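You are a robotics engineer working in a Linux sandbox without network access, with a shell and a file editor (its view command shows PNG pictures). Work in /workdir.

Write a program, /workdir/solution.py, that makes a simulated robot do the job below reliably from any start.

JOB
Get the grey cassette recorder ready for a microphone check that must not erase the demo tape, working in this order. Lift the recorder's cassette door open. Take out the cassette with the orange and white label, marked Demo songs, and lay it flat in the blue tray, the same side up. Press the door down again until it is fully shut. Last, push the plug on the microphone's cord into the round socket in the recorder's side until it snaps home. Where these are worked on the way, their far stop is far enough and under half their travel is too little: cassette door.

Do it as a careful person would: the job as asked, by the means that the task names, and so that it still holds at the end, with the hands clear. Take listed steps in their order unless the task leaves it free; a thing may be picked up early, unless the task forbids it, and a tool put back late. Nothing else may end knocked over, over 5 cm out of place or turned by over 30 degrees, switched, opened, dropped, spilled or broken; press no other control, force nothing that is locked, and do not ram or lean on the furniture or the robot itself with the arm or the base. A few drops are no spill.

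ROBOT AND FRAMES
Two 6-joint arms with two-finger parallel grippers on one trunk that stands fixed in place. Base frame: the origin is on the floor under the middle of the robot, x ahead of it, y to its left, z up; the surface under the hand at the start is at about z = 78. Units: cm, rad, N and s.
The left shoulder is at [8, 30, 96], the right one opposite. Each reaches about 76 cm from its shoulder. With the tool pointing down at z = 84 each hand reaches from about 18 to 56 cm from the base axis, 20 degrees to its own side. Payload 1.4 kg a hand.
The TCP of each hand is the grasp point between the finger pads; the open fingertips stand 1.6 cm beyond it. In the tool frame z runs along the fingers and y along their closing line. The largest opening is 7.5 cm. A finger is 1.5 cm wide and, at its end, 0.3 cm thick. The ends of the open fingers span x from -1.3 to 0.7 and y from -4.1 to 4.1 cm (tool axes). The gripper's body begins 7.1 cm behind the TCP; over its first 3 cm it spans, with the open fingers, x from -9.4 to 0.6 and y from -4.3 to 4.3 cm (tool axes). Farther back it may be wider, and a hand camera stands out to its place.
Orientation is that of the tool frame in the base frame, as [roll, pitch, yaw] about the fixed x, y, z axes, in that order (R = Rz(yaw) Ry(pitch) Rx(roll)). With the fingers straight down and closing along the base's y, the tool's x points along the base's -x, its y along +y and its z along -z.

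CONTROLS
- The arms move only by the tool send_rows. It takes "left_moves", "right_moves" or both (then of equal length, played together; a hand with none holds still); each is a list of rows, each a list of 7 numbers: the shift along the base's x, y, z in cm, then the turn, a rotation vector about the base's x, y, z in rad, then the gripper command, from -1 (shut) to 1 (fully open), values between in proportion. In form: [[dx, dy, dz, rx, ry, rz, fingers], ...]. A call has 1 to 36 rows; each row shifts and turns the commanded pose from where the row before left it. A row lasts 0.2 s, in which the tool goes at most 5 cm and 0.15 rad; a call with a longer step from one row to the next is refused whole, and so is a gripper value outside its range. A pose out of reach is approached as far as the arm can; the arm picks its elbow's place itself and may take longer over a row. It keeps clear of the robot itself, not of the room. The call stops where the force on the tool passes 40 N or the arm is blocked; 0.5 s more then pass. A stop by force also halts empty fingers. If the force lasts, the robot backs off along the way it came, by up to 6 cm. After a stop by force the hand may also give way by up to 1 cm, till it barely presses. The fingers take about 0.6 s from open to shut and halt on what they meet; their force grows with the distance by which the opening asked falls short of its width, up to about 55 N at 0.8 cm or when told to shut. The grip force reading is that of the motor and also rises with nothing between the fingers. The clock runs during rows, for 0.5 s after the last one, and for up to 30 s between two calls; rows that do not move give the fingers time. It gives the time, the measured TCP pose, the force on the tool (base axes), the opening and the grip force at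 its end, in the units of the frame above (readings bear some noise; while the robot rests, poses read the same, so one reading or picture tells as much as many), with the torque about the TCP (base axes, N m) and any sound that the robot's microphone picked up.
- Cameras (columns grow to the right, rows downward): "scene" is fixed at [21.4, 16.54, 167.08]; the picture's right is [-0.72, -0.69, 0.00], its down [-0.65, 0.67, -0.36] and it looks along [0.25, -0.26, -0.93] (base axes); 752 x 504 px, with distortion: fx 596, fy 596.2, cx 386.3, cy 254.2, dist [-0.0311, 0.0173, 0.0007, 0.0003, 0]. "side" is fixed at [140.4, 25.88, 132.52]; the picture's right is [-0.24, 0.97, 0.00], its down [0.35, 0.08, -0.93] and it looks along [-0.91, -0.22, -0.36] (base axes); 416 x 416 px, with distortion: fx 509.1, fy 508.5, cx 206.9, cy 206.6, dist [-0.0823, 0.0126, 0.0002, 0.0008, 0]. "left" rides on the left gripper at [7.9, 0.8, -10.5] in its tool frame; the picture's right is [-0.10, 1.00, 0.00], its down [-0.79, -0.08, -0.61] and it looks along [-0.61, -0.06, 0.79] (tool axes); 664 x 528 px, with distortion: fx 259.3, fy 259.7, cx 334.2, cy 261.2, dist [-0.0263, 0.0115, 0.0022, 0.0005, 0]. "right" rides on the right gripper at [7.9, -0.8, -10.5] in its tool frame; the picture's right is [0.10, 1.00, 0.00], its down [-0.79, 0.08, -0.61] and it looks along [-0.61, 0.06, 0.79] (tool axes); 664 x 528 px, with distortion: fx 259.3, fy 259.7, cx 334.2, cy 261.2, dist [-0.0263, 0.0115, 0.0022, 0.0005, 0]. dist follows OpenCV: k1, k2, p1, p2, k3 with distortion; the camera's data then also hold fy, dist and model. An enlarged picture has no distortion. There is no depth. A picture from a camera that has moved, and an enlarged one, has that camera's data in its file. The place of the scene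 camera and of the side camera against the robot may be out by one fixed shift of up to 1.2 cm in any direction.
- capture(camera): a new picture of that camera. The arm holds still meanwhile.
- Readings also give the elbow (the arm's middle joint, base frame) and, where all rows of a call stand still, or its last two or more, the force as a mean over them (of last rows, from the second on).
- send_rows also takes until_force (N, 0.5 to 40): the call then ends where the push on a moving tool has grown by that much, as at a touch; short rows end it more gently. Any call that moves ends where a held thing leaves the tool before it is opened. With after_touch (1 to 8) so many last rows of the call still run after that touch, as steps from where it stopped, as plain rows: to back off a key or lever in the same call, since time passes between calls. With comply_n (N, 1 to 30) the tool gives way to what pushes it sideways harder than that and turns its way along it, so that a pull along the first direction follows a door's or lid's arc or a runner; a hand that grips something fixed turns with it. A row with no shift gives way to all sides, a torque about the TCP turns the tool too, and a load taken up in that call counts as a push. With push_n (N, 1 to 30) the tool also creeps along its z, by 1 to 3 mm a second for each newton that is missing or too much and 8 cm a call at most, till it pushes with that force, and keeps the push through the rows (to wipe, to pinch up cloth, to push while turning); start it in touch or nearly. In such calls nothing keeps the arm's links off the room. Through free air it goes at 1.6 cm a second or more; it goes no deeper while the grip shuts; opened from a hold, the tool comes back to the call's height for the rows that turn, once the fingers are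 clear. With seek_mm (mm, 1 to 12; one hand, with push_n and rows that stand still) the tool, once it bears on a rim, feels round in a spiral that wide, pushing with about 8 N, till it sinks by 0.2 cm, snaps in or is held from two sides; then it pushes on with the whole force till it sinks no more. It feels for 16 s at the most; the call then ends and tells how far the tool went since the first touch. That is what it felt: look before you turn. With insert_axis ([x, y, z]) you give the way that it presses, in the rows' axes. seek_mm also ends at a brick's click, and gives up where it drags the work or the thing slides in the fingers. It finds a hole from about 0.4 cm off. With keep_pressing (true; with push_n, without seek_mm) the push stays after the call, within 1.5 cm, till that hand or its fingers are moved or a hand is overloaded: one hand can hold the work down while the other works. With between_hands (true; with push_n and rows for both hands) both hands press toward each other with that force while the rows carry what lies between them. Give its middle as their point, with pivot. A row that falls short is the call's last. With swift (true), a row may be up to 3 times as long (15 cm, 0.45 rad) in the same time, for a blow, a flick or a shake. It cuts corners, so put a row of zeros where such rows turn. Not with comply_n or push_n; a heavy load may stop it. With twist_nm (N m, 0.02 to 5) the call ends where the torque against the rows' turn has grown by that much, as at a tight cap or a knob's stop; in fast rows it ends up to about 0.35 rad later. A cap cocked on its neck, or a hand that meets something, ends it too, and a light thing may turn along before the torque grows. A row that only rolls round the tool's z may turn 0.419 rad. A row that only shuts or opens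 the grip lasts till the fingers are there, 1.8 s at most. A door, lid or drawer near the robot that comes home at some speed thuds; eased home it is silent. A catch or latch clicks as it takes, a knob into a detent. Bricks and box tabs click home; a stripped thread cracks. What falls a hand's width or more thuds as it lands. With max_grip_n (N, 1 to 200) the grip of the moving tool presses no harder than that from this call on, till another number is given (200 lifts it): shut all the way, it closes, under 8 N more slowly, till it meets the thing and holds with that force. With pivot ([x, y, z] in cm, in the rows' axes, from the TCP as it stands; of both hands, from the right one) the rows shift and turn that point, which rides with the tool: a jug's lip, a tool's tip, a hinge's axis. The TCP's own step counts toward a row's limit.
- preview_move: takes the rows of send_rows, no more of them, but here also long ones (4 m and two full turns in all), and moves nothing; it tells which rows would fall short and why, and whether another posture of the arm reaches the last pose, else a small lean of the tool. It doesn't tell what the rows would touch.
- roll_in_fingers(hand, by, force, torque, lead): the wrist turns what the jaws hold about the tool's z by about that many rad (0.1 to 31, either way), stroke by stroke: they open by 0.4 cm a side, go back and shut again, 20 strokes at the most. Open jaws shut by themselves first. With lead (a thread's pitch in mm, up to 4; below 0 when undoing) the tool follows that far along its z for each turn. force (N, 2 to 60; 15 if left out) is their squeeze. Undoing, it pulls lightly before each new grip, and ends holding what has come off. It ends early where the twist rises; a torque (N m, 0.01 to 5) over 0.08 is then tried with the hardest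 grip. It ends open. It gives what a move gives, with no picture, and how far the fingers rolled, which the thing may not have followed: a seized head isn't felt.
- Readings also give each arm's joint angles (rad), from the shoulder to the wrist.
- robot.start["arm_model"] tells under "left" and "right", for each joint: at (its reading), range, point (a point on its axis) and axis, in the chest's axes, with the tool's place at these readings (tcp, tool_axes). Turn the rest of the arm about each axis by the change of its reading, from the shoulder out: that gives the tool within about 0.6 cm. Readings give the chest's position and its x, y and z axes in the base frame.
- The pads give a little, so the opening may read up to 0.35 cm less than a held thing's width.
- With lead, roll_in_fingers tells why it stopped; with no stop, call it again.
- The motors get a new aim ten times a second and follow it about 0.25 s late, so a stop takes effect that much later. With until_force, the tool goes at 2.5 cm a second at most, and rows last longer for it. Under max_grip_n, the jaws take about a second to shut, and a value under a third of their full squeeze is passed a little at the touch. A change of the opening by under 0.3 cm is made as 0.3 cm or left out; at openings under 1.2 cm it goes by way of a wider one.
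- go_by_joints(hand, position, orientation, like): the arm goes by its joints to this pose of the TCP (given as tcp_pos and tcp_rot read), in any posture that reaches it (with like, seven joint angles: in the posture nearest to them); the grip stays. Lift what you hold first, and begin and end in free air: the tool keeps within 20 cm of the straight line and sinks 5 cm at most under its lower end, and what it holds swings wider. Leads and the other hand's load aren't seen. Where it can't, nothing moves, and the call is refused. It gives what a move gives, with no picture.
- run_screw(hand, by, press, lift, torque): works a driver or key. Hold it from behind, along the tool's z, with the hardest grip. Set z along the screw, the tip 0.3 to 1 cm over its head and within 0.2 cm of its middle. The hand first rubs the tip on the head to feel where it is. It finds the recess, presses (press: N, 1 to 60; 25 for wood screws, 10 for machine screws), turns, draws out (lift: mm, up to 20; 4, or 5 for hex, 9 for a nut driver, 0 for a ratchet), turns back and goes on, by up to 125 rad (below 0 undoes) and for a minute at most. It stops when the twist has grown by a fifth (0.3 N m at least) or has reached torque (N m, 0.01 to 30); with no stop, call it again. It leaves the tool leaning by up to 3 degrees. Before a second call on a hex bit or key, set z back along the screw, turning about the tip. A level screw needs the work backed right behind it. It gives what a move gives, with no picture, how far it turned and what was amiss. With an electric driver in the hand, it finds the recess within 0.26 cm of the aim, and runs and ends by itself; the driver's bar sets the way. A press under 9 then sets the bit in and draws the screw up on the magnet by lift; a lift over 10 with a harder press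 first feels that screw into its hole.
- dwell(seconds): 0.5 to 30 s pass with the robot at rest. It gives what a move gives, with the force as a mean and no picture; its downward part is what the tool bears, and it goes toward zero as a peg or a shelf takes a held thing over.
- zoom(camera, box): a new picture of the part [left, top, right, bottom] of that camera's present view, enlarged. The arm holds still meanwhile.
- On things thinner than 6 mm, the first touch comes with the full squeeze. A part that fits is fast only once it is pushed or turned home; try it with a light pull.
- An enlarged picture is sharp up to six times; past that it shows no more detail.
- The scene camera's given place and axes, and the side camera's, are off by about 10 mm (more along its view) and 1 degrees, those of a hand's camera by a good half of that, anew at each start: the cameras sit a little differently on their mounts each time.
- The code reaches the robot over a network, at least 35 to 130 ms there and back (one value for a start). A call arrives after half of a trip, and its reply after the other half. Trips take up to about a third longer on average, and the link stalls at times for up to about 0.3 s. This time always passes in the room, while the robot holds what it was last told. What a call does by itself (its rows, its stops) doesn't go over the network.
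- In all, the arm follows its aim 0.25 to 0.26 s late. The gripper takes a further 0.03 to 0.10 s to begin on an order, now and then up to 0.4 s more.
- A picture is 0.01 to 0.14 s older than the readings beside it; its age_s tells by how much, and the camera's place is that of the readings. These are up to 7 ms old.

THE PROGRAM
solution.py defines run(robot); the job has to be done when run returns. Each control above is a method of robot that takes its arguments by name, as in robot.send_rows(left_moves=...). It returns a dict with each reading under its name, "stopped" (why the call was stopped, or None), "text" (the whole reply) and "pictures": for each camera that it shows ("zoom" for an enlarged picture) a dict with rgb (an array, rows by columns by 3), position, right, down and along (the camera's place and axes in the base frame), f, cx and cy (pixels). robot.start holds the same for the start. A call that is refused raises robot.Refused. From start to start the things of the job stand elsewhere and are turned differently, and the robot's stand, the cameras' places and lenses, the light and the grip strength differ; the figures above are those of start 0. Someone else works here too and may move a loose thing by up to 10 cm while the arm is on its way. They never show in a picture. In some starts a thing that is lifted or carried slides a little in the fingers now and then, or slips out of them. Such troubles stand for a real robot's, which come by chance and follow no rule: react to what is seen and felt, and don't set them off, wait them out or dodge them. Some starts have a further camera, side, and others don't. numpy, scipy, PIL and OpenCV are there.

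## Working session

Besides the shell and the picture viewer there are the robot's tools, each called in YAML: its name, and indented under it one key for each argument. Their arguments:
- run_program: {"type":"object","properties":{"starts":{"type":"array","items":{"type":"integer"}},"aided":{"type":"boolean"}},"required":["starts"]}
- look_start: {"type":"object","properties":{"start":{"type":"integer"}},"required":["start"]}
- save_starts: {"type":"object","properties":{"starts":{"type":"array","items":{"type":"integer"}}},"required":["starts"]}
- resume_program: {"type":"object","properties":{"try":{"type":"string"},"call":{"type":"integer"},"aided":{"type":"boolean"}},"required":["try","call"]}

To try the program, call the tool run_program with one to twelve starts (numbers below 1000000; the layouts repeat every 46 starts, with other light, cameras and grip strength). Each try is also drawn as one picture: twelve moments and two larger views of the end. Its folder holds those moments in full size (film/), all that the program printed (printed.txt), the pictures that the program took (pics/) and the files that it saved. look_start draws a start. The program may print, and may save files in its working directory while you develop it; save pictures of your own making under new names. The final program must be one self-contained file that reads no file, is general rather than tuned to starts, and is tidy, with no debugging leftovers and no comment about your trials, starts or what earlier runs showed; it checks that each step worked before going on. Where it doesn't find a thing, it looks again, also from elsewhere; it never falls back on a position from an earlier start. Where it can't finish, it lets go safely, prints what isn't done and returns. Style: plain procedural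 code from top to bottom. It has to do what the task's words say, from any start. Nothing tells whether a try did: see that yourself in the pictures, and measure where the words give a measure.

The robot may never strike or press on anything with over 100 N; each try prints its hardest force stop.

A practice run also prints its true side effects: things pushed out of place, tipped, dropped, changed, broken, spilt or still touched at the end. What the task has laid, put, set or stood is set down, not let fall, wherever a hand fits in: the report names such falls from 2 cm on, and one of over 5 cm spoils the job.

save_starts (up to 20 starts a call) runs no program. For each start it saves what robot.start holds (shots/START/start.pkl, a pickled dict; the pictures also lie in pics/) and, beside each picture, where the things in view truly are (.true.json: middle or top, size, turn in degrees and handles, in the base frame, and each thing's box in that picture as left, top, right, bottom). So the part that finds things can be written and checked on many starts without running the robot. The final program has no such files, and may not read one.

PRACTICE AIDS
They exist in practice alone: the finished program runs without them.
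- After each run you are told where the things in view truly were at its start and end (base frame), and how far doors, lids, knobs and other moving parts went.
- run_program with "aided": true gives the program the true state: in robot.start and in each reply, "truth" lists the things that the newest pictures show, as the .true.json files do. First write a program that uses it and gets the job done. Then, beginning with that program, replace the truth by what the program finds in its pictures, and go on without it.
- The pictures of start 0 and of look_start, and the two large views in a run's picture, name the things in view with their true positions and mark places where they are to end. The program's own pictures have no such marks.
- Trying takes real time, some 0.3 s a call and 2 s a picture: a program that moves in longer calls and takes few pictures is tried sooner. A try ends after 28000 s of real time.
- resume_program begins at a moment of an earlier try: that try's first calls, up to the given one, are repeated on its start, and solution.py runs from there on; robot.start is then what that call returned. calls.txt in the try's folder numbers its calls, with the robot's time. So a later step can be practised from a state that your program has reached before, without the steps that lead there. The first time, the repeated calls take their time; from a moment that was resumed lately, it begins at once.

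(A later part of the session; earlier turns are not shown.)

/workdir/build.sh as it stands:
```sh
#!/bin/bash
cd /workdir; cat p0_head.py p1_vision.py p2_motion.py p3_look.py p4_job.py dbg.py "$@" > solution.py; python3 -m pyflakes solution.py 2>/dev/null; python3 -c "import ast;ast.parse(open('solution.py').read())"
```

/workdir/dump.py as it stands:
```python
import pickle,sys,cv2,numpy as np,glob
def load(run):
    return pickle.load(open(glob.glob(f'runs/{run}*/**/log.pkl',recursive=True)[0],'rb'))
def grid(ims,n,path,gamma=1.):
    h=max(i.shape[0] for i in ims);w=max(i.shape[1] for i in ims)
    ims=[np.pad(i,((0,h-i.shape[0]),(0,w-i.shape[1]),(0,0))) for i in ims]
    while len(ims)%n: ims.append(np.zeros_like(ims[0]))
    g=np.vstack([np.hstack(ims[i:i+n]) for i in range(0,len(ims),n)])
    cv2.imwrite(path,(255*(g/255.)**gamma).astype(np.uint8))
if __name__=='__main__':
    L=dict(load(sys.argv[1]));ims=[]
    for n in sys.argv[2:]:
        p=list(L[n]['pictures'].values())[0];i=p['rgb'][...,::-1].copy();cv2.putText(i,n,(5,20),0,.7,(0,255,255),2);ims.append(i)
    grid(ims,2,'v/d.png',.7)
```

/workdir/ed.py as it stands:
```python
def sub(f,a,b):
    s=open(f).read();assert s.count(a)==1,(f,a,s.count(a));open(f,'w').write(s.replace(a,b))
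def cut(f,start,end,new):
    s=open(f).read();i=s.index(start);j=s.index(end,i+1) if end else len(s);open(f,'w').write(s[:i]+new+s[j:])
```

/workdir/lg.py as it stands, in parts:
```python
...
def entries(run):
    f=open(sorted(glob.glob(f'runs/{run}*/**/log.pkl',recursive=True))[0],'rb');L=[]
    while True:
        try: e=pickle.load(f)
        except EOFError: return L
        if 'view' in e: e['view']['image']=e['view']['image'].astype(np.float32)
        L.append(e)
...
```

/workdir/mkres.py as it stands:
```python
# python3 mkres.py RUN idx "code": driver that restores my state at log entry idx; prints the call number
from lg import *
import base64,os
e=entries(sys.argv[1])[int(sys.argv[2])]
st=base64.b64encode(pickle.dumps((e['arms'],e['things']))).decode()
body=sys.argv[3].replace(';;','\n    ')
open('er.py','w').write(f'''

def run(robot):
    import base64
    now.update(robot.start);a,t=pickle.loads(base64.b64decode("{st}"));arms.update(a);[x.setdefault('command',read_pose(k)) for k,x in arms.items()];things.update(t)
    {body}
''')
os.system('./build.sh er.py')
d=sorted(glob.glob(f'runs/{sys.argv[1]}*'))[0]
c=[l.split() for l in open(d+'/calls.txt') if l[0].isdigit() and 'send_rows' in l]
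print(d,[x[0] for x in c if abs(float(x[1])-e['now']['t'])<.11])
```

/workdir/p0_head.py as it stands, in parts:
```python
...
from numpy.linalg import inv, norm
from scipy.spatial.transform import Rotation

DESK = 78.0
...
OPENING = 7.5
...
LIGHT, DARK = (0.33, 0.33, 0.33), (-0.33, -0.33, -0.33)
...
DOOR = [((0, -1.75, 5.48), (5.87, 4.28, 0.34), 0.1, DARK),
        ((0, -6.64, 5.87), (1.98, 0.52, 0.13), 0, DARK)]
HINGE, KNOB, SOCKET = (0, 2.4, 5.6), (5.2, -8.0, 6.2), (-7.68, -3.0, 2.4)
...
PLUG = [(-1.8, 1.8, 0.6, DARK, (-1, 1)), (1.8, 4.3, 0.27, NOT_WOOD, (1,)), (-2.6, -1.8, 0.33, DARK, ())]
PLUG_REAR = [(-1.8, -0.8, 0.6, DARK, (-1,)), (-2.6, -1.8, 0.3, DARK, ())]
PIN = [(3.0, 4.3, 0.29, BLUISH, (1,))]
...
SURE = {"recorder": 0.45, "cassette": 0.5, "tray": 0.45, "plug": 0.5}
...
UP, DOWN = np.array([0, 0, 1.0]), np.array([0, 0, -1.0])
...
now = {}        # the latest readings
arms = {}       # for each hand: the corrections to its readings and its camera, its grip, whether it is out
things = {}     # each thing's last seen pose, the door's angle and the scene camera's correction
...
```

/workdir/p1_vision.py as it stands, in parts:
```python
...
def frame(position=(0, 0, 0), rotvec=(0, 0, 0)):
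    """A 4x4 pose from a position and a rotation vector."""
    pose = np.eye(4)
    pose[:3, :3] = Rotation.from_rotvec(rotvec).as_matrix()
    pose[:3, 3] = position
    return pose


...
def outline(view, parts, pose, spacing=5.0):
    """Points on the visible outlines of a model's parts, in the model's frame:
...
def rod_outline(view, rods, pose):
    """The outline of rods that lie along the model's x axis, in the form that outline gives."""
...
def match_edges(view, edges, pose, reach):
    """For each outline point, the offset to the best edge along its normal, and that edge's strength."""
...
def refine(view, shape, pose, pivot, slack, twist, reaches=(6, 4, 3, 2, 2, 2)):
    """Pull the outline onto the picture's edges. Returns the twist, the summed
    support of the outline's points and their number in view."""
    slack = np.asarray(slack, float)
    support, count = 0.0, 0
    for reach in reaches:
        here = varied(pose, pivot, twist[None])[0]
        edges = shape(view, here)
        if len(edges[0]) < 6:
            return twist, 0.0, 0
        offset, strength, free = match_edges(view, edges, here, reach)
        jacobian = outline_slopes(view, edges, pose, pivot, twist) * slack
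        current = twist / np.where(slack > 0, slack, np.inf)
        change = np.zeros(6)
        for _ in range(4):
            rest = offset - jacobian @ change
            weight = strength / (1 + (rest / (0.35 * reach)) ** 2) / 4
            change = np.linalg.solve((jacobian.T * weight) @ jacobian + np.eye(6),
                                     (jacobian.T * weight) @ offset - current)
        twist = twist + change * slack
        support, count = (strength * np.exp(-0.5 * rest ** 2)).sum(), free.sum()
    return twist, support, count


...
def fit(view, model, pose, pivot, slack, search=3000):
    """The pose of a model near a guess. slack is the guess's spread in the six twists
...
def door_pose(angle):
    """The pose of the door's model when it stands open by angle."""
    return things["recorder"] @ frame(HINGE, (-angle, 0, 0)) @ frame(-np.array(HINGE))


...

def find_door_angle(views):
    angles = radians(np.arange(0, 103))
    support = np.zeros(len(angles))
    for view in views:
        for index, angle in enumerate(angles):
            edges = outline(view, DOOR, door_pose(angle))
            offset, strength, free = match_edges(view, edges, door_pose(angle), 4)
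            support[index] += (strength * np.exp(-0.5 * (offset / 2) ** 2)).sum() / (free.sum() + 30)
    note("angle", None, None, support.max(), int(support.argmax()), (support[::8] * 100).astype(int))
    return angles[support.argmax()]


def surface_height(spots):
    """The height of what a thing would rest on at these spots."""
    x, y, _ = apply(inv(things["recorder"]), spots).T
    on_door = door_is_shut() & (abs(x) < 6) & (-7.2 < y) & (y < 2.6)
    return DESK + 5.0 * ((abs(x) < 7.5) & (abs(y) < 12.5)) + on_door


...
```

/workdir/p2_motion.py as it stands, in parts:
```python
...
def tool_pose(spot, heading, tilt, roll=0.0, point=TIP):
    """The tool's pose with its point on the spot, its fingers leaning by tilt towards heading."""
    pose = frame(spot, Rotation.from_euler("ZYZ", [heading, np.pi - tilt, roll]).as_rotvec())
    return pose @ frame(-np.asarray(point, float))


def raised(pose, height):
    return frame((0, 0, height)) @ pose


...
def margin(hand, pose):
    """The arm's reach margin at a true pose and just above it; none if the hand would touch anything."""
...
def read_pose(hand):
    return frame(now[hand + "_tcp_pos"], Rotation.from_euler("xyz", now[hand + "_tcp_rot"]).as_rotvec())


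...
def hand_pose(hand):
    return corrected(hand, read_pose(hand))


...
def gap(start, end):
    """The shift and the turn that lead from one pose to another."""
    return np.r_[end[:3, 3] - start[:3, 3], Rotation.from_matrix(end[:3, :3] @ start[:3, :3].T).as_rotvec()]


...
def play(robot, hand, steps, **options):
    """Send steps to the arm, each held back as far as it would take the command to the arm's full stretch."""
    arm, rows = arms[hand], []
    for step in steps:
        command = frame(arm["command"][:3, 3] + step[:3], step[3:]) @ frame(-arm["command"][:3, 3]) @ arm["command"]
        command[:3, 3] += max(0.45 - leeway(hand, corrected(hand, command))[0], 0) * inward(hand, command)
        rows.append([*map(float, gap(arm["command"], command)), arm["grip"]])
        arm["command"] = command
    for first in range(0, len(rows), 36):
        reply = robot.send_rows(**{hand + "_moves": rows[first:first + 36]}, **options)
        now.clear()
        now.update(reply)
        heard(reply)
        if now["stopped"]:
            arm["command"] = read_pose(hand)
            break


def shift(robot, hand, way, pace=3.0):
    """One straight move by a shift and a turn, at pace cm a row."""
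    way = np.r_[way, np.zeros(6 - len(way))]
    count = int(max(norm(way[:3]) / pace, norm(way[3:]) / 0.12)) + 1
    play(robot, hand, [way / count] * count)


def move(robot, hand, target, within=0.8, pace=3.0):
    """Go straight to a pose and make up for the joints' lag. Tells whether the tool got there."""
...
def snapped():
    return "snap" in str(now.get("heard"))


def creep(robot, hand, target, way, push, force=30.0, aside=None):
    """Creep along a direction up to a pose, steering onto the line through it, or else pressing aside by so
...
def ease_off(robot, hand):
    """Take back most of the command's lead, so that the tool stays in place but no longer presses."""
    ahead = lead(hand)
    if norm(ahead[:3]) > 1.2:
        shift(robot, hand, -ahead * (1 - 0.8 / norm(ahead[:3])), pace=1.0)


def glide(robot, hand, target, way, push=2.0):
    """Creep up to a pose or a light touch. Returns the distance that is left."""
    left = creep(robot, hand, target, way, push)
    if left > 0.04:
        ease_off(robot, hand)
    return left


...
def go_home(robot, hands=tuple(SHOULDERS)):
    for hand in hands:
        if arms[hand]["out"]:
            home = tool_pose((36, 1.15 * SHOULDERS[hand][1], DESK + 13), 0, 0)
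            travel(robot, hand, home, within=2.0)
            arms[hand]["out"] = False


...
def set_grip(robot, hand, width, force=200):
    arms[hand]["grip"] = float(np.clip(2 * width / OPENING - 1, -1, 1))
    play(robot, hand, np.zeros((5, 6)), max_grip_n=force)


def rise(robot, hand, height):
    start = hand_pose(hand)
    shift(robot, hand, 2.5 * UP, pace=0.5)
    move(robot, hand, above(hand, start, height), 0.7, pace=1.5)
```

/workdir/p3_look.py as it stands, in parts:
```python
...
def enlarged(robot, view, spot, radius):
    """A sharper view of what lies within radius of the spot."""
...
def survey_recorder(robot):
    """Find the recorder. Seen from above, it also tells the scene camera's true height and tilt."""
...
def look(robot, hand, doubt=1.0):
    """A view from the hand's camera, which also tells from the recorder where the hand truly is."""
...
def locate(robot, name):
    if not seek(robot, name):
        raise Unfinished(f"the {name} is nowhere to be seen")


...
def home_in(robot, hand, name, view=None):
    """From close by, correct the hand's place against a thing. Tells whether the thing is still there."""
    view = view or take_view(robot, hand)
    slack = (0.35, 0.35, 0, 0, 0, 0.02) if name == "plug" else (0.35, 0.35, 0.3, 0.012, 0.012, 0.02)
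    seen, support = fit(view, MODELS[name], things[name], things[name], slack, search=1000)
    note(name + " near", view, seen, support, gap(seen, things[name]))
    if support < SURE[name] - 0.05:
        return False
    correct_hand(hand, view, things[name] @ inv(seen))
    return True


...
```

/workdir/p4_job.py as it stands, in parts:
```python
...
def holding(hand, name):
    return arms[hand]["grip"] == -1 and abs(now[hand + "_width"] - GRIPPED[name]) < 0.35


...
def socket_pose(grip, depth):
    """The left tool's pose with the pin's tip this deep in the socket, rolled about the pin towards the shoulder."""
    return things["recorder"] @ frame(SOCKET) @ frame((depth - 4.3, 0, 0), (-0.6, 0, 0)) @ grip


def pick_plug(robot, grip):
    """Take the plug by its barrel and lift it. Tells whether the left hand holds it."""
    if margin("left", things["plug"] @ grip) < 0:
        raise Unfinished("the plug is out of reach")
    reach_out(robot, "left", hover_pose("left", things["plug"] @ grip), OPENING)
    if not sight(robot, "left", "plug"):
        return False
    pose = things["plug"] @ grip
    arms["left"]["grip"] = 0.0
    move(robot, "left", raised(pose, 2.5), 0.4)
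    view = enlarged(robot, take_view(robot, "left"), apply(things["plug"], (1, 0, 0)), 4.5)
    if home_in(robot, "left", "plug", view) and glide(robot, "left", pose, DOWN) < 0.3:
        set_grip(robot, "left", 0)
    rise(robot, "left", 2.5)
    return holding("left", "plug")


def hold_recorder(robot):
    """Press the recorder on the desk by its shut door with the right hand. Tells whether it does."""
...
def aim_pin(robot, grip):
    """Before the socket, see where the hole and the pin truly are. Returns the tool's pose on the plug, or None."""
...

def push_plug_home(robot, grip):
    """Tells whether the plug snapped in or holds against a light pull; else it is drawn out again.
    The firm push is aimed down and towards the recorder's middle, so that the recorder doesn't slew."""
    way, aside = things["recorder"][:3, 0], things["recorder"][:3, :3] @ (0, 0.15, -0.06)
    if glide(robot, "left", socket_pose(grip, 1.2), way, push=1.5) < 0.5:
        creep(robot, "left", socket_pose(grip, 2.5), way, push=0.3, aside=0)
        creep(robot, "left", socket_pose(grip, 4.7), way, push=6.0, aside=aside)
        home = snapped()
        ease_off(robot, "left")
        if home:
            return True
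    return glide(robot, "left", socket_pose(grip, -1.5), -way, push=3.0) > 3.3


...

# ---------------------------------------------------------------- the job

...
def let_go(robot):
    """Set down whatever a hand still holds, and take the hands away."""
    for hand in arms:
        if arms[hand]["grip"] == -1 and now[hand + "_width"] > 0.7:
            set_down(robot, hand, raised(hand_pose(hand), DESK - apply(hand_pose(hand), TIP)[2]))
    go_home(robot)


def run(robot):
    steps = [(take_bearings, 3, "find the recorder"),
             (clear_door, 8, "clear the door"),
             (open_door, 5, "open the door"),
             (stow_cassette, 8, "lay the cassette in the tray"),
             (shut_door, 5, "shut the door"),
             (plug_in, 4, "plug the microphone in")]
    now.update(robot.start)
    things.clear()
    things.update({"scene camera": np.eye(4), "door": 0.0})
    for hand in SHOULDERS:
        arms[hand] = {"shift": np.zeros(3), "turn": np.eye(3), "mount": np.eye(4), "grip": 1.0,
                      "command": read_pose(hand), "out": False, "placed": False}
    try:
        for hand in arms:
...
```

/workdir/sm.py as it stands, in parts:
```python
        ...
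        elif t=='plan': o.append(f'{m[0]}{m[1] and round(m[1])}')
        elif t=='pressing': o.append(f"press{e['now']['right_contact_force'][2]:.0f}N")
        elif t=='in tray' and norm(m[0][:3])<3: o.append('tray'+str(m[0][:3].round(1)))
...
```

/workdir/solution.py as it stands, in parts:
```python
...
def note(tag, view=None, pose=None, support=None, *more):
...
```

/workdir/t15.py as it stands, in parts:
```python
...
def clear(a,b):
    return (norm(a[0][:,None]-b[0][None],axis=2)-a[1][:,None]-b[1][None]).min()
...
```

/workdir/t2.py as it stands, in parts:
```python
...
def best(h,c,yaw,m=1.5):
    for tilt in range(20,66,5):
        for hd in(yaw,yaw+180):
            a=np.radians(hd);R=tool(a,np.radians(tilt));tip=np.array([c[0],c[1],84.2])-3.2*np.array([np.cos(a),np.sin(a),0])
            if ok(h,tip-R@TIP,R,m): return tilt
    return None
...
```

View /workdir/v/d.png

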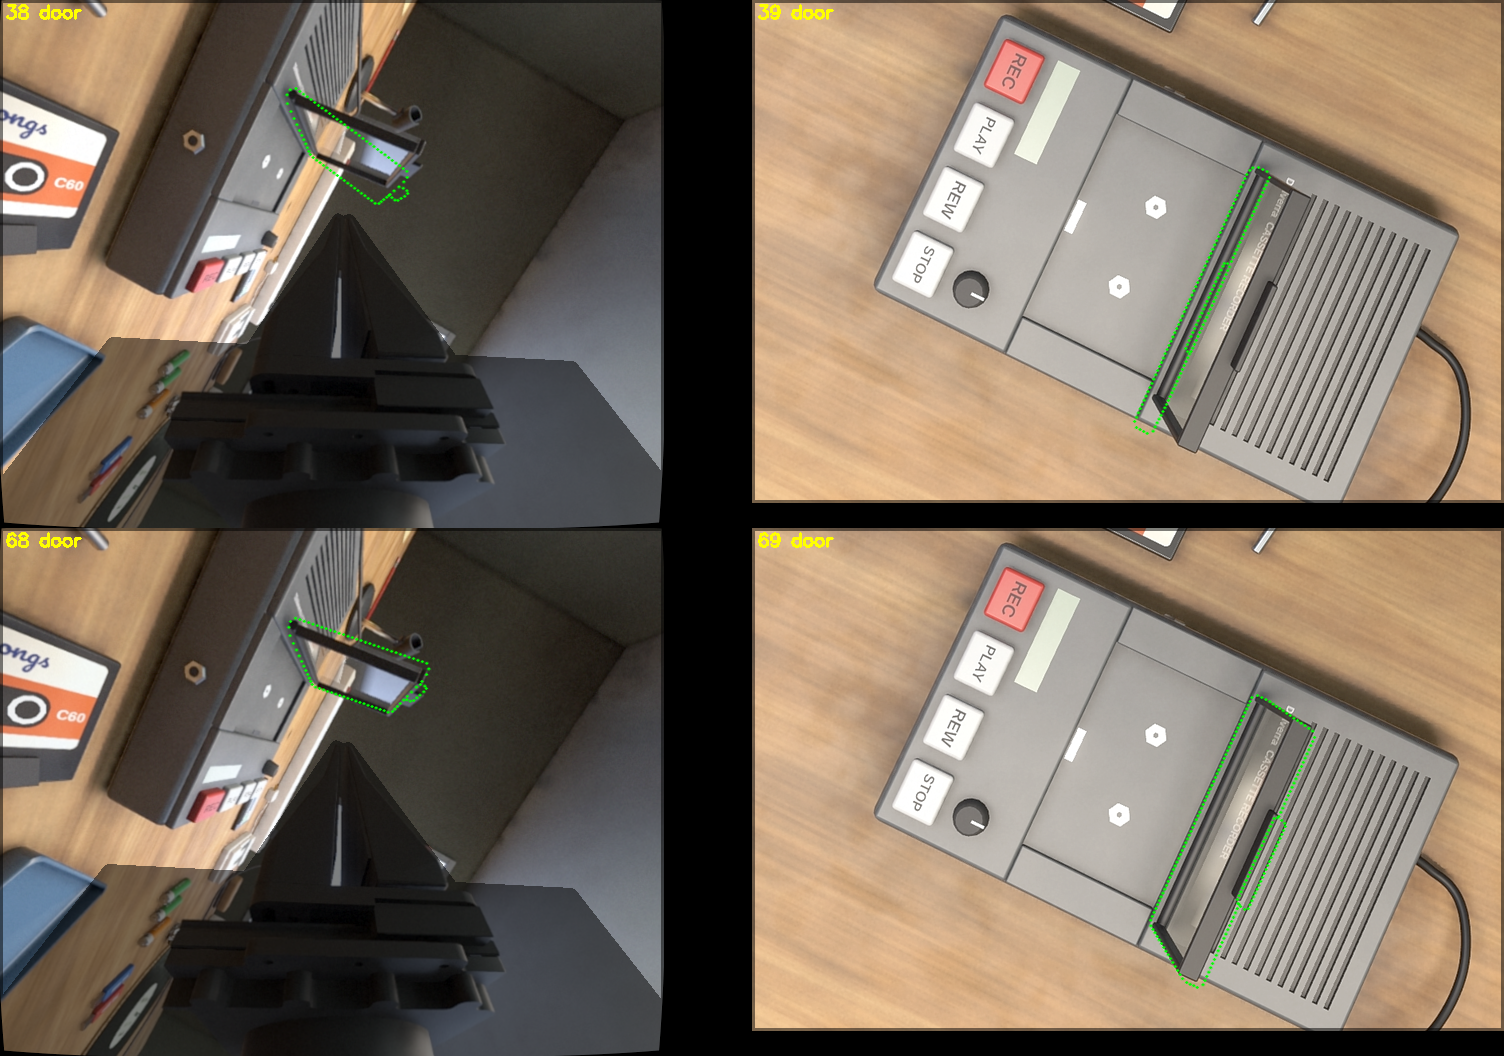

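```bash
cd /workdir && cat > t27.py <<'E'
from lg import *
import os
res=[]
for d in sorted(sum([glob.glob(f'runs/{r}*') for r in ('019','020','026','028','031')],[])):
    L=entries(d[5:])
    for i,e in enumerate(L):
        if e['tag']=='angle' and L[i+1]['tag']=='door':
            things.clear();things.update(e['things'])
            S=[]
            for v in (L[i+1]['view'],L[i+2]['view']):
                s=[]
                for a in radians(np.arange(0,103)):
                    ed=outline(v,DOOR,door_pose(a));o,st,fr=match_edges(v,ed,door_pose(a),4)
                    s.append(((st*np.exp(-.5*(o/2)**2)).sum(),fr.sum(),len(fr)))
                S.append(s)
            res.append((d[5:],i,np.array(S)))
pickle.dump(res,open('doorres.pkl','wb'))
E
time python3 t27.py; cat > t28.py <<'E'
import pickle,numpy as np
from scipy.ndimage import gaussian_filter1d as g
for n,i,S in pickle.load(open('doorres.pkl','rb')):
    s=S[...,0]/(S[...,1]+30); m=S[...,0]/(S[...,1].max(1,keepdims=True)+30)
    def pk(x):
        b=x.argmax();o=x[abs(np.arange(103)-b)>8].max();return f'{b:3d}({o/x[b]:.2f})'
    print(n,i,'hand',pk(s[0]),'scene',pk(s[1]),'sum',pk(s.sum(0)),'prod',pk((s+.05).prod(0)),'gprod',pk((g(s,2,axis=1)+.05).prod(0)),'m',pk((g(m,2,axis=1)+.05).prod(0)))
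E
python3 t28.py
```

```text
019_start0 30 hand 101(0.65) scene 100(0.57) sum 100(0.55) prod 100(0.36) gprod 101(0.57) m 101(0.59)
019_start0 56 hand   0(0.65) scene   0(0.81) sum   0(0.70) prod   0(0.51) gprod   0(0.59) m   0(0.59)
019_start12 32 hand 100(0.67) scene  97(0.43) sum  97(0.50) prod  97(0.33) gprod  98(0.34) m  98(0.39)
019_start12 58 hand   0(0.64) scene   0(0.75) sum   0(0.66) prod   0(0.46) gprod   0(0.51) m   0(0.50)
019_start23 51 hand 101(0.64) scene  99(0.85) sum  99(0.78) prod 100(0.60) gprod 101(0.51) m 101(0.55)
019_start23 77 hand   0(0.76) scene   1(0.62) sum   0(0.64) prod   0(0.46) gprod   0(0.58) m   0(0.57)
020_start1 35 hand 100(0.63) scene  98(0.78) sum  98(0.70) prod  98(0.49) gprod  99(0.53) m  99(0.63)
020_start1 61 hand   0(0.58) scene   0(0.82) sum   0(0.71) prod   0(0.51) gprod   0(0.56) m   0(0.54)
020_start2 33 hand 100(0.66) scene  79(0.93) sum  98(0.91) prod  98(0.72) gprod  99(0.69) m  99(0.76)
020_start2 59 hand   0(0.62) scene   0(0.84) sum   0(0.62) prod   0(0.39) gprod   0(0.45) m   0(0.48)
020_start3 33 hand 102(0.65) scene 100(0.49) sum 100(0.54) prod 100(0.36) gprod 102(0.54) m 102(0.55)
020_start3 59 hand   0(0.66) scene   0(0.81) sum   0(0.75) prod   0(0.57) gprod   0(0.62) m   0(0.60)
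020_start4 33 hand 102(0.71) scene 101(0.79) sum 101(0.65) prod 101(0.42) gprod 102(0.50) m 102(0.49)
020_start4 59 hand   0(0.61) scene   0(0.66) sum   0(0.61) prod   0(0.40) gprod   0(0.45) m   0(0.46)
020_start5 27 hand   0(0.50) scene   0(0.78) sum   0(0.63) prod   0(0.40) gprod   0(0.48) m   0(0.45)
020_start5 37 hand   0(0.56) scene   0(0.76) sum   0(0.65) prod   0(0.43) gprod   0(0.50) m   0(0.48)
020_start5 55 hand  99(0.67) scene  98(0.41) sum  98(0.51) prod  98(0.33) gprod  98(0.33) m  98(0.37)
020_start5 90 hand   0(0.56) scene   0(0.80) sum   0(0.67) prod   0(0.45) gprod   0(0.51) m   0(0.50)
020_start6 33 hand 100(0.69) scene  99(0.85) sum  99(0.75) prod  99(0.56) gprod  99(0.68) m  99(0.71)
020_start6 59 hand   0(0.62) scene   0(0.73) sum   0(0.60) prod   0(0.39) gprod   0(0.46) m   0(0.48)
026_start10 34 hand  98(0.76) scene  97(0.43) sum  97(0.53) prod  97(0.36) gprod  97(0.43) m  97(0.45)
026_start10 60 hand   0(0.61) scene   0(0.85) sum   0(0.74) prod   0(0.56) gprod   0(0.61) m   0(0.59)
026_start11 33 hand  99(0.63) scene  97(0.79) sum  98(0.70) prod  98(0.48) gprod  98(0.59) m  98(0.56)
026_start11 59 hand   0(0.58) scene   0(0.81) sum   0(0.64) prod   0(0.43) gprod   0(0.51) m   0(0.52)
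026_start5 35 hand 101(0.65) scene  99(0.58) sum  99(0.64) prod  99(0.48) gprod 100(0.50) m 100(0.57)
026_start5 61 hand   0(0.54) scene   0(0.78) sum   0(0.66) prod   0(0.44) gprod   0(0.50) m   0(0.49)
026_start7 35 hand  95(0.70) scene  85(0.99) sum  98(0.92) prod  98(0.79) gprod  99(0.72) m  99(0.73)
026_start7 69 hand   0(0.59) scene   0(0.77) sum   0(0.67) prod   0(0.47) gprod   0(0.52) m   0(0.52)
026_start8 35 hand 102(0.71) scene 101(0.79) sum 101(0.70) prod 101(0.48) gprod 102(0.55) m 102(0.54)
026_start8 61 hand   0(0.58) scene   0(0.69) sum   0(0.60) prod   0(0.39) gprod   0(0.43) m   0(0.43)
026_start9 40 hand  98(0.72) scene  98(0.96) sum  98(0.83) prod  98(0.62) gprod  98(0.63) m  98(0.59)
026_start9 66 hand   0(0.75) scene   1(0.87) sum   0(0.82) prod   0(0.68) gprod   0(0.73) m   0(0.74)
028_start14 35 hand  99(0.66) scene  98(0.50) sum  98(0.55) prod  98(0.36) gprod  99(0.44) m  99(0.50)
028_start14 69 hand   0(0.73) scene   0(0.77) sum   0(0.71) prod   0(0.51) gprod   0(0.62) m   0(0.60)
028_start15 33 hand  99(0.69) scene  98(0.79) sum  98(0.72) prod  98(0.52) gprod  99(0.56) m  99(0.63)
028_start15 59 hand   0(0.58) scene   0(0.70) sum   0(0.58) prod   0(0.37) gprod   0(0.41) m   0(0.43)
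028_start16 36 hand  99(0.68) scene  96(0.66) sum  96(0.66) prod  96(0.50) gprod  96(0.62) m  96(0.66)
028_start16 70 hand   0(0.59) scene   0(0.76) sum   0(0.62) prod   0(0.40) gprod   0(0.46) m   0(0.45)
028_start17 33 hand 101(0.70) scene  99(0.87) sum  99(0.80) prod  99(0.64) gprod 101(0.60) m 101(0.66)
028_start17 59 hand   0(0.55) scene   0(0.71) sum   0(0.58) prod   0(0.37) gprod   0(0.44) m   0(0.45)
028_start18 20 hand   3(0.82) scene   0(0.85) sum   1(0.83) prod   1(0.74) gprod   0(0.70) m   0(0.69)
028_start18 38 hand  14(0.50) scene  15(0.56) sum  14(0.50) prod  14(0.29) gprod  15(0.41) m  15(0.40)
028_start18 56 hand  14(0.52) scene  14(0.60) sum  14(0.49) prod  14(0.26) gprod  14(0.37) m  14(0.37)
028_start18 74 hand  13(0.51) scene  13(0.57) sum  13(0.47) prod  13(0.26) gprod  13(0.36) m  13(0.36)
028_start18 92 hand  12(0.59) scene  12(0.61) sum  12(0.50) prod  12(0.30) gprod  12(0.38) m  12(0.38)
028_start19 99 hand 100(0.67) scene  99(0.81) sum  99(0.74) prod  99(0.53) gprod  99(0.59) m  99(0.55)
028_start19 125 hand   0(0.54) scene   0(0.70) sum   0(0.61) prod   0(0.39) gprod   0(0.45) m   0(0.46)
028_start20 52 hand   0(0.49) scene   2(0.92) sum   0(0.66) prod   0(0.43) gprod   0(0.44) m   0(0.44)
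028_start20 73 hand  93(0.68) scene  83(0.76) sum  83(0.94) prod  96(0.91) gprod  97(0.79) m  97(0.77)
028_start20 88 hand 101(0.68) scene  83(0.77) sum 100(0.95) prod 100(0.70) gprod 102(0.65) m 102(0.65)
028_start20 114 hand   0(0.65) scene   3(0.92) sum   0(0.71) prod   0(0.52) gprod   0(0.58) m   0(0.59)
028_start21 36 hand  99(0.65) scene  79(0.80) sum  98(0.90) prod  98(0.71) gprod  99(0.79) m  99(0.91)
028_start21 62 hand   0(0.55) scene   0(0.81) sum   0(0.56) prod   0(0.36) gprod   0(0.43) m   0(0.45)
031_start14 37 hand  99(0.75) scene  98(0.52) sum  98(0.58) prod  98(0.41) gprod  99(0.52) m  98(0.55)
031_start14 64 hand   0(0.59) scene   0(0.71) sum   0(0.63) prod   0(0.40) gprod   0(0.47) m   0(0.46)
031_start18 37 hand 100(0.71) scene  99(0.94) sum 100(0.76) prod 100(0.49) gprod 100(0.56) m 100(0.61)
031_start18 64 hand   0(0.65) scene   0(0.82) sum   0(0.68) prod   0(0.48) gprod   0(0.50) m   0(0.51)
031_start19 40 hand  98(0.71) scene  97(0.89) sum  97(0.79) prod  97(0.62) gprod  97(0.60) m  97(0.57)
031_start19 75 hand   0(0.51) scene   0(0.73) sum   0(0.63) prod   0(0.41) gprod   0(0.46) m   0(0.47)
031_start20 37 hand  99(0.76) scene  83(0.77) sum  83(0.99) prod  99(0.73) gprod  98(0.64) m  98(0.73)
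031_start20 52 hand  99(0.78) scene  83(0.74) sum  83(1.00) prod 100(0.77) gprod  99(0.72) m  99(0.81)
031_start20 67 hand  99(0.81) scene  83(0.78) sum 100(0.96) prod 100(0.73) gprod  99(0.74) m  99(0.83)
031_start20 94 hand   0(0.76) scene   3(0.82) sum   0(0.74) prod   0(0.58) gprod   0(0.65) m   0(0.66)
real	0m18.347s
user	0m16.476s
sys	0m1.919s
```

```bash
cd /workdir && python3 lg.py 031_start19 48 49 95 19; python3 lg.py 031_start19 52:60;  python3 lg.py 031_start19 94:97
```

```text
52 t176.5 cassette scene [46.93 -4.02 78.91] y-5.0 0.90  
53 t176.5 in tray  [-17.14   2.36   0.91] [ 2.2 -0.  27.6]  
54 t176.5 plan  right 30.00  
55 t185.3 look right [64.66  9.81 77.91] y0.1 0.56 [-0.06  0.09  0.2 ] [-0.   0.3  0.1]  
56 t185.3 cassette right [47.22 -3.92 78.61] y-4.5 0.81  
57 t187.9 cassette near right [47.26 -4.05 78.56] y-4.7 0.79 [-0.04  0.13  0.04] [ 0.  -0.2  0.2]  
58 t195.4 creep  [0.11 0.12 0.03] [ 0.2 -0.2  0. ] [-0.03 -0.16 -0.56] [ 0.2  0.6 -0. ] glide/pick_cassette  
59 t197.6 gripped    
94 t357.2 look left [64.52  9.89 78.14] y0.0 0.61 [-0.02 -0.02 -0.18] [ 0.2 -0.2  0.2]  
95 t357.2 plug home left [55.08  6.89 80.4 ] y0.5 0.19 [ 0.03 -0.02  0.  ] [-0.   0.1  0.3]  
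96 t362.1 recorder scene [64.52  9.91 78.06] y0.1 0.75  
```

View /workdir/v/d.png

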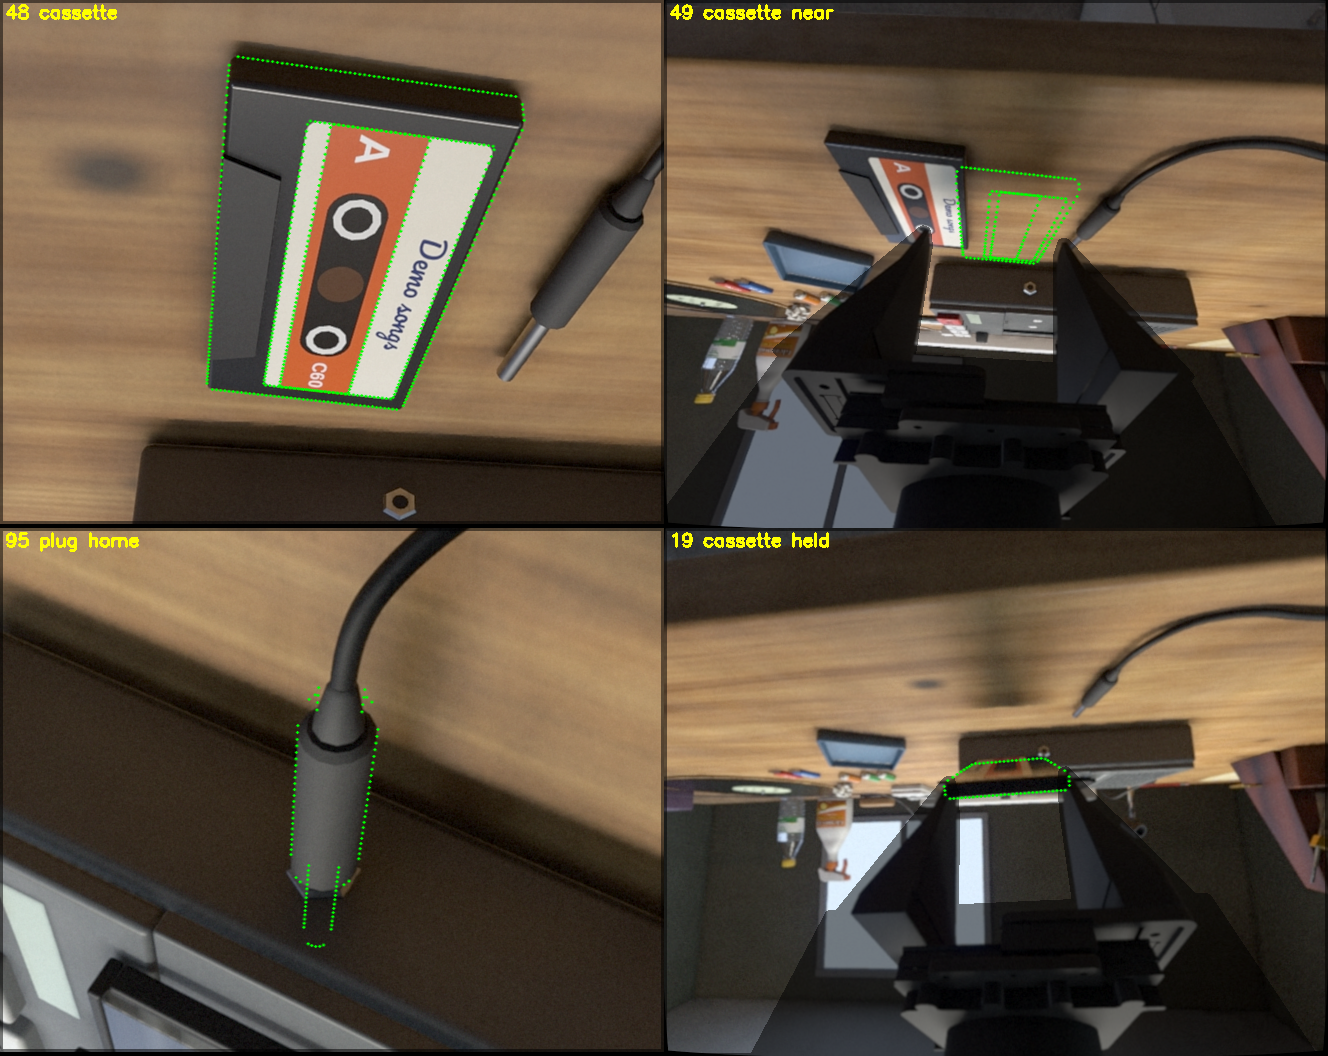

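```bash
cd /workdir
cat > t29.py <<'E'
from lg import *
M={'old':PLUG_REAR,'both':[(-1.8,1.4,0.6,DARK,(-1,)),(-1.8,1.4,0.6,LIGHT,()),(-2.6,-1.8,0.3,DARK,())]}
for d in sorted(sum([glob.glob(f'runs/{r}*') for r in ('019','020','026','028','031')],[])):
    L=entries(d[5:])
    for i,e in enumerate(L):
        if e['tag']=='plug home':
            o=d[5:]
            for k,m in M.items():
                o+=' | '+k
                for dy in (0,2.5,-2.5):
                    home=e['things']['recorder']@frame(SOCKET)@frame((-1.8,dy,0))
                    s,sup=fit(e['view'],lambda v,p:rod_outline(v,m,p),home,home,(0.5,0.15,0.1,0,0.02,0.03),search=400)
                    o+=f' {sup:.2f}'+(f'({(inv(home)@s)[0,3]:.2f})' if dy==0 else '')
            print(o)
E
python3 t29.py
cat > t30.py <<'E'
from dev import *
grip=tool_pose((-0.3,0,-0.42),0,radians(35))
for c in [(54,10),(54,15),(59,10),(59,15),(64,0),(64,10),(69,5)]:
    things['recorder']=frame((*c,DESK))
    o=[]
    for a in range(0,360,45):
        p=frame((c[0]-16.8+10*np.cos(radians(a)),c[1]+10*np.sin(radians(a)),DESK+.6),(0,0,-.17))
        o.append(margin('left',p@grip))
    print(c,np.round(o,1),round(margin('left',socket_pose(grip,2.9)),1))
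E
python3 t30.py
```

```text
019_start0 | old 0.36(0.24) 0.10 0.13 | both 0.34(0.27) 0.09 0.09
019_start12 | old 0.34(0.28) 0.12 0.14 | both 0.33(0.31) 0.09 0.08
019_start23 | old 0.33(0.29) 0.05 0.09 | both 0.32(0.32) 0.03 0.04
020_start1 | old 0.35(0.25) 0.08 0.10 | both 0.33(0.28) 0.04 0.05
020_start2 | old 0.38(0.24) 0.07 0.02 | both 0.34(0.28) 0.04 0.04
020_start3 | old 0.33(0.28) 0.05 0.09 | both 0.31(0.31) 0.03 0.04
020_start4 | old 0.33(0.30) 0.07 0.10 | both 0.31(0.34) 0.03 0.05
020_start5 | old 0.32(0.28) 0.07 0.10 | both 0.31(0.31) 0.05 0.06
020_start6 | old 0.35(0.26) 0.06 0.06 | both 0.33(0.29) 0.03 0.04
026_start10 | old 0.36(0.27) 0.08 0.05 | both 0.35(0.29) 0.08 0.07
026_start11 | old 0.35(0.26) 0.10 0.11 | both 0.34(0.31) 0.07 0.08
026_start5 | old 0.33(0.28) 0.06 0.09 | both 0.31(0.31) 0.05 0.05
026_start7 | old 0.31(0.29) 0.08 0.08 | both 0.33(0.33) 0.04 0.04
026_start8 | old 0.35(0.28) 0.09 0.12 | both 0.33(0.32) 0.09 0.11
026_start9 | old 0.33(0.29) 0.07 0.09 | both 0.33(0.33) 0.04 0.04
028_start14 | old 0.31(0.27) 0.04 0.10 | both 0.32(0.30) 0.04 0.05
028_start15 | old 0.37(0.24) 0.08 0.07 | both 0.37(0.28) 0.07 0.08
028_start16 | old 0.34(0.27) 0.09 0.11 | both 0.34(0.31) 0.07 0.07
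028_start17 | old 0.33(0.29) 0.03 0.08 | both 0.33(0.32) 0.03 0.03
028_start19 | old 0.16(0.08) 0.10 0.12 | both 0.27(0.33) 0.07 0.08
028_start20 | old 0.32(0.30) 0.12 0.09 | both 0.33(0.30) 0.07 0.09
028_start21 | old 0.35(0.26) 0.07 0.06 | both 0.32(0.29) 0.07 0.07
031_start14 | old 0.32(0.28) 0.09 0.12 | both 0.32(0.32) 0.05 0.06
031_start18 | old 0.32(0.24) 0.08 0.09 | both 0.32(0.27) 0.07 0.08
031_start19 | old 0.19(0.03) 0.10 0.11 | both 0.28(0.32) 0.07 0.09
(54, 10) [-inf  2.9  0.5 -1.4 -0.3  2.3  4.3  5.2] 3.5
(54, 15) [-inf  2.5  0.  -2.5 -1.8  1.   3.2  4.3] 3.1
(59, 10) [-inf  4.4  2.   0.2  0.9  3.2  5.4  6.5] 4.9
(59, 15) [-inf  4.   1.7 -0.5 -0.3  2.   4.3  5.6] 4.5
(64, 0) [-inf  7.2  4.7  3.4  4.3  6.8  4.2  1.5] 7.6
(64, 10) [-inf  5.9  3.5  1.7  2.1  4.3  6.6  7.5] 6.3
(69, 5) [-inf  7.2  5.5  3.8  4.3  6.5  4.4  0.7] 7.7
```

```bash
cd /workdir && cat ed.py && python3 - <<'E'
from ed import *
sub('p0_head.py','PLUG_REAR = [(-1.8, -0.8, 0.6, DARK, (-1,)), (-2.6, -1.8, 0.3, DARK, ())]',
 'BARREL = [(-1.8, 1.4, 0.6, DARK, (-1,)), (-1.8, 1.4, 0.6, LIGHT, ()), (-2.6, -1.8, 0.3, DARK, ())]')
cut('p1_vision.py','def find_door_angle','def surface_height','''def find_door_angle(views):
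    """The door's angle on which all views agree best."""
    angles = radians(np.arange(0, 103))
    support = np.zeros((len(views), len(angles)))
    for (row, view), (column, angle) in product(enumerate(views), enumerate(angles)):
        edges = outline(view, DOOR, door_pose(angle))
        offset, strength, free = match_edges(view, edges, door_pose(angle), 4)
        support[row, column] = (strength * np.exp(-0.5 * (offset / 2) ** 2)).sum() / (free.sum() + 30)
    support = (gaussian_filter1d(support, 1.2) + 0.05).prod(0)
    note("angle", None, None, support.max(), int(support.argmax()))
    return angles[support.argmax()]


''')
sub('p0_head.py','from scipy.spatial','from scipy.ndimage import gaussian_filter1d\nfrom scipy.spatial')
sub('p2_motion.py','''            arm["command"] = read_pose(hand)
            break''','''            for other in arms:      # a stop sets both commands back to where the tools are
                arms[other]["command"] = read_pose(other)
            break''')
sub('p3_look.py','''    if support < SURE[name] - 0.05:''','''    if support < SURE[name] - (0.15 if name == "plug" else 0.05):''')
cut('p4_job.py','def push_plug_home','# ---------------------------------------------------------------- the job','''def seat_plug(robot, grip):
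    """Bring the plug lightly up to the socket. Tells whether the socket guides it: then it can't be nudged down."""
    axes = things["recorder"][:3, :3]
    for side in (0.0, 0.3, -0.3):
        line = frame(axes @ (0, side, 0.2))
        if side:
            move(robot, "left", line @ socket_pose(grip, 0.5), 0.3)
        if not 0.8 < creep(robot, "left", line @ socket_pose(grip, 4.5), axes[:, 0], push=1.0) < 2.2:
            return False
        shift(robot, "left", axes @ (0.6, 0, -1.8), pace=0.4)
        sunk = gap(hand_pose("left"), socket_pose(grip, 0))[2]
        note("seat", None, None, None, gap(socket_pose(grip, 0), hand_pose("left"))[:3])
        if now["stopped"]:
            return False
        if sunk < 0.65:
            shift(robot, "left", UP)
            return True
        shift(robot, "left", axes @ (-2.5, 0, 1.8), pace=0.6)
    return False


def push_plug_home(robot, grip):
    """Tells whether the plug snapped in or holds against a light pull; else it is drawn out again.
    The firm push is aimed towards the recorder's middle, so that the recorder doesn't slew."""
    axes = things["recorder"][:3, :3]
    if seat_plug(robot, grip):
        beyond = frame(1.3 * axes[:, 0]) @ hand_pose("left")
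        creep(robot, "left", beyond, axes[:, 0], push=5.0, aside=0.15 * axes[:, 1])
        home = snapped()
        ease_off(robot, "left")
        if home:
            return True
    return glide(robot, "left", socket_pose(grip, -1.5), -axes[:, 0], push=3.0) > 3.3


def plug_in(robot):
    locate(robot, "plug")
    grip, home = tool_pose((-0.3, 0, -0.42), 0, radians(35)), False
    if pick_plug(robot, grip):
        move(robot, "left", raised(socket_pose(grip, -3), 5))
        if hold_recorder(robot) and holding("left", "plug"):
            look(robot, "left", 0.6)
            aimed = aim_pin(robot, grip)
            home = aimed is not None and push_plug_home(robot, aimed)
        ease_off(robot, "right")
        rise(robot, "right", 6)
        go_home(robot, ["right"])
        if not home and holding("left", "plug"):
            move(robot, "left", raised(things["plug"] @ grip, 2.5), 0.4, pace=1.5)
            glide(robot, "left", things["plug"] @ grip, DOWN, push=3.0)
    things.pop("plug", None)
    if arms["left"]["grip"] < 0.5:
        set_grip(robot, "left", 4.0)
        rise(robot, "left", 7)
    return home and is_plugged_in(robot)


def is_plugged_in(robot):
    """Whether the barrel, dark or light against what lies behind it, shows where it does when the plug is home."""
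    set_grip(robot, "left", OPENING)
    home = things["recorder"] @ frame(SOCKET) @ frame((-1.5, 0, 0))
    view = enlarged(robot, look(robot, "left", 0.6), home[:3, 3], 4.5)
    seen, support = fit(view, lambda view, pose: rod_outline(view, BARREL, pose), home, home,
                        (0.5, 0.15, 0.1, 0, 0.02, 0.03), search=400)
    note("plug home", view, seen, support, gap(home, seen))
    return support > 0.17 and (inv(home) @ seen)[0, 3] > -0.6


''')
sub('p4_job.py','(plug_in, 4,','(plug_in, 6,')
sub('p4_job.py','''if margin("left", things["plug"] @ grip) < 0:''','''if margin("left", things["plug"] @ grip) < -1:''')
sub('sm.py',"        elif t=='pressing'","        elif t=='seat': o.append('seat'+str(m[0].round(2)))\n        elif t=='pressing'")
E
python3 mkres.py 031_start20 97 "print([plug_in(robot) or survey_recorder(robot) for _ in range(1)]);;print(door_is_shut());;[(plug_in(robot) and 1/0) or survey_recorder(robot) for _ in range(3)]" ; sed -i 's/    print(\[plug_in.*//; s/    print(door_is_shut())//' er.py; python3 - <<'E'
s=open('/workdir/er.py').read()
s=s[:s.index('    [(plug_in')]+'''    for _ in range(4):
        note("STEP plug it")
        if plug_in(robot): break
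        survey_recorder(robot)
    let_go(robot)
'''
open('/workdir/er.py','w').write(s)
E
./build.sh er.py; tail -8 solution.py | cut -c1-150
```

```text
def sub(f,a,b):
    s=open(f).read();assert s.count(a)==1,(f,a,s.count(a));open(f,'w').write(s.replace(a,b))
def cut(f,start,end,new):
    s=open(f).read();i=s.index(start);j=s.index(end,i+1) if end else len(s);open(f,'w').write(s[:i]+new+s[j:])
runs/031_start20 ['299']
    now.update(robot.start);a,t=pickle.loads(base64.b64decode("gASVuAcAAAAAAAB9lCiMBGxlZnSUfZQojAVzaGlmdJSMFm51bXB5Ll9jb3JlLm11bHRpYXJyYXmUjAxfcmVjb25


    for _ in range(4):
        note("STEP plug it")
        if plug_in(robot): break
        survey_recorder(robot)
    let_go(robot)
```

resume_program:
  try: "031_start20"
  call: 299

```text
start 20: the program ran to its end; ended at 846 s after 590 calls; force stops 0; side effects: none; picture: runs/035_start20/film.png
truly, at the start (base frame, cm): cassette door middle [69.0, 2.6, 83.8], turned to -0.0 degrees (shut 0.0, open 100.0); cassette tape middle [69.8, 2.8, 84.5], turned -9.0 degrees; blue battery tray middle [56.8, -17.1, 78.7], turned 48.0 degrees; microphone plug middle [52.2, 5.1, 78.6], turned -100.0 degrees; recorder microphone socket middle [61.5, 2.0, 80.4], turned -90.0 degrees; microphone cord middle [50.6, 24.4, 79.0]; microphone middle [63.6, 47.8, 79.9], turned 145.0 degrees; recorder record button middle [63.9, -5.6, 83.2], slid to -0.0 (shut 0.0, open 0.3); recorder play button middle [67.3, -5.6, 83.2], slid to -0.0 (shut 0.0, open 0.3); tempo weight middle [75.4, 41.7, 92.2], slid to 4.0 (shut 0.0, open 8.5); usb stick middle [75.6, -37.5, 78.4], turned 90.0 degrees; recorder mains cord middle [75.9, 19.1, 81.5]; usb stick middle [75.6, -41.0, 78.4], turned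 90.0 degrees; metronome pendulum middle [75.3, 44.8, 82.1], turned to 16.8 degrees (shut -36.0, open 36.0); cassette recorder middle [69.0, 5.0, 80.5], turned 0.0 degrees; recorder rewind button middle [70.7, -5.6, 83.2], slid to -0.0 (shut 0.0, open 0.3)
truly, at the end (base frame, cm): cassette door middle [67.7, 3.2, 83.8], turned to -0.0 degrees (shut 0.0, open 100.0); cassette tape middle [56.9, -16.8, 78.8], turned 46.0 degrees; blue battery tray middle [56.5, -17.1, 78.7], turned 48.0 degrees; microphone plug middle [58.2, 2.6, 80.4], turned -90.0 degrees; recorder microphone socket middle [60.2, 2.6, 80.4], turned -90.0 degrees; microphone cord middle [55.5, 20.2, 78.7]; microphone middle [67.2, 45.0, 79.9], turned -87.0 degrees; usb stick middle [75.6, -37.5, 78.4], turned 90.0 degrees; usb stick middle [75.6, -41.0, 78.4], turned 90.0 degrees; recorder mains cord middle [74.7, 19.5, 81.4]; recorder record button middle [62.6, -5.0, 83.2], slid to -0.0 (shut 0.0, open 0.3); cassette recorder middle [67.7, 5.7, 80.5], turned 0.0 degrees; rechargeable battery middle [79.0, -32.0, 78.7], turned -180.0 degrees; rechargeable battery middle [79.0, -28.0, 78.7], turned -180.0 degrees; recorder play button middle [66.0, -5.0, 83.2], slid to -0.0 (shut 0.0, open 0.3); rechargeable battery middle [79.0, -25.0, 78.7], turned -180.0 degrees
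truly, parts that move: cassette door turns from 0 (shut) to 100 (open) degrees: -0 at the start, -0 to 97.2 on the way, -0 at the end; recorder record button slides from 0 (shut) to 3 (open) mm: -0 at the start, -0 to -0 on the way, -0 at the end; recorder play button slides from 0 (shut) to 3 (open) mm: -0 at the start, -0 to -0 on the way, -0 at the end; tempo weight slides from 0 (shut) to 85 (open) mm: 40 at the start, 40 to 40 on the way, 40 at the end; metronome pendulum turns from -36 (shut) to 36 (open) degrees: 16.8 at the start, 16.8 to 16.8 on the way, 16.8 at the end; recorder rewind button slides from 0 (shut) to 3 (open) mm: -0 at the start, -0 to -0 on the way, -0 at the end; recorder volume knob turns from 0 (shut) to 270 (open) degrees: 135 at the start, 135 to 135 on the way, 135 at the end; recorder stop button slides from 0 (shut) to 3 (open) mm: -0 at the start, -0 to -0 on the way, -0 at the end
```

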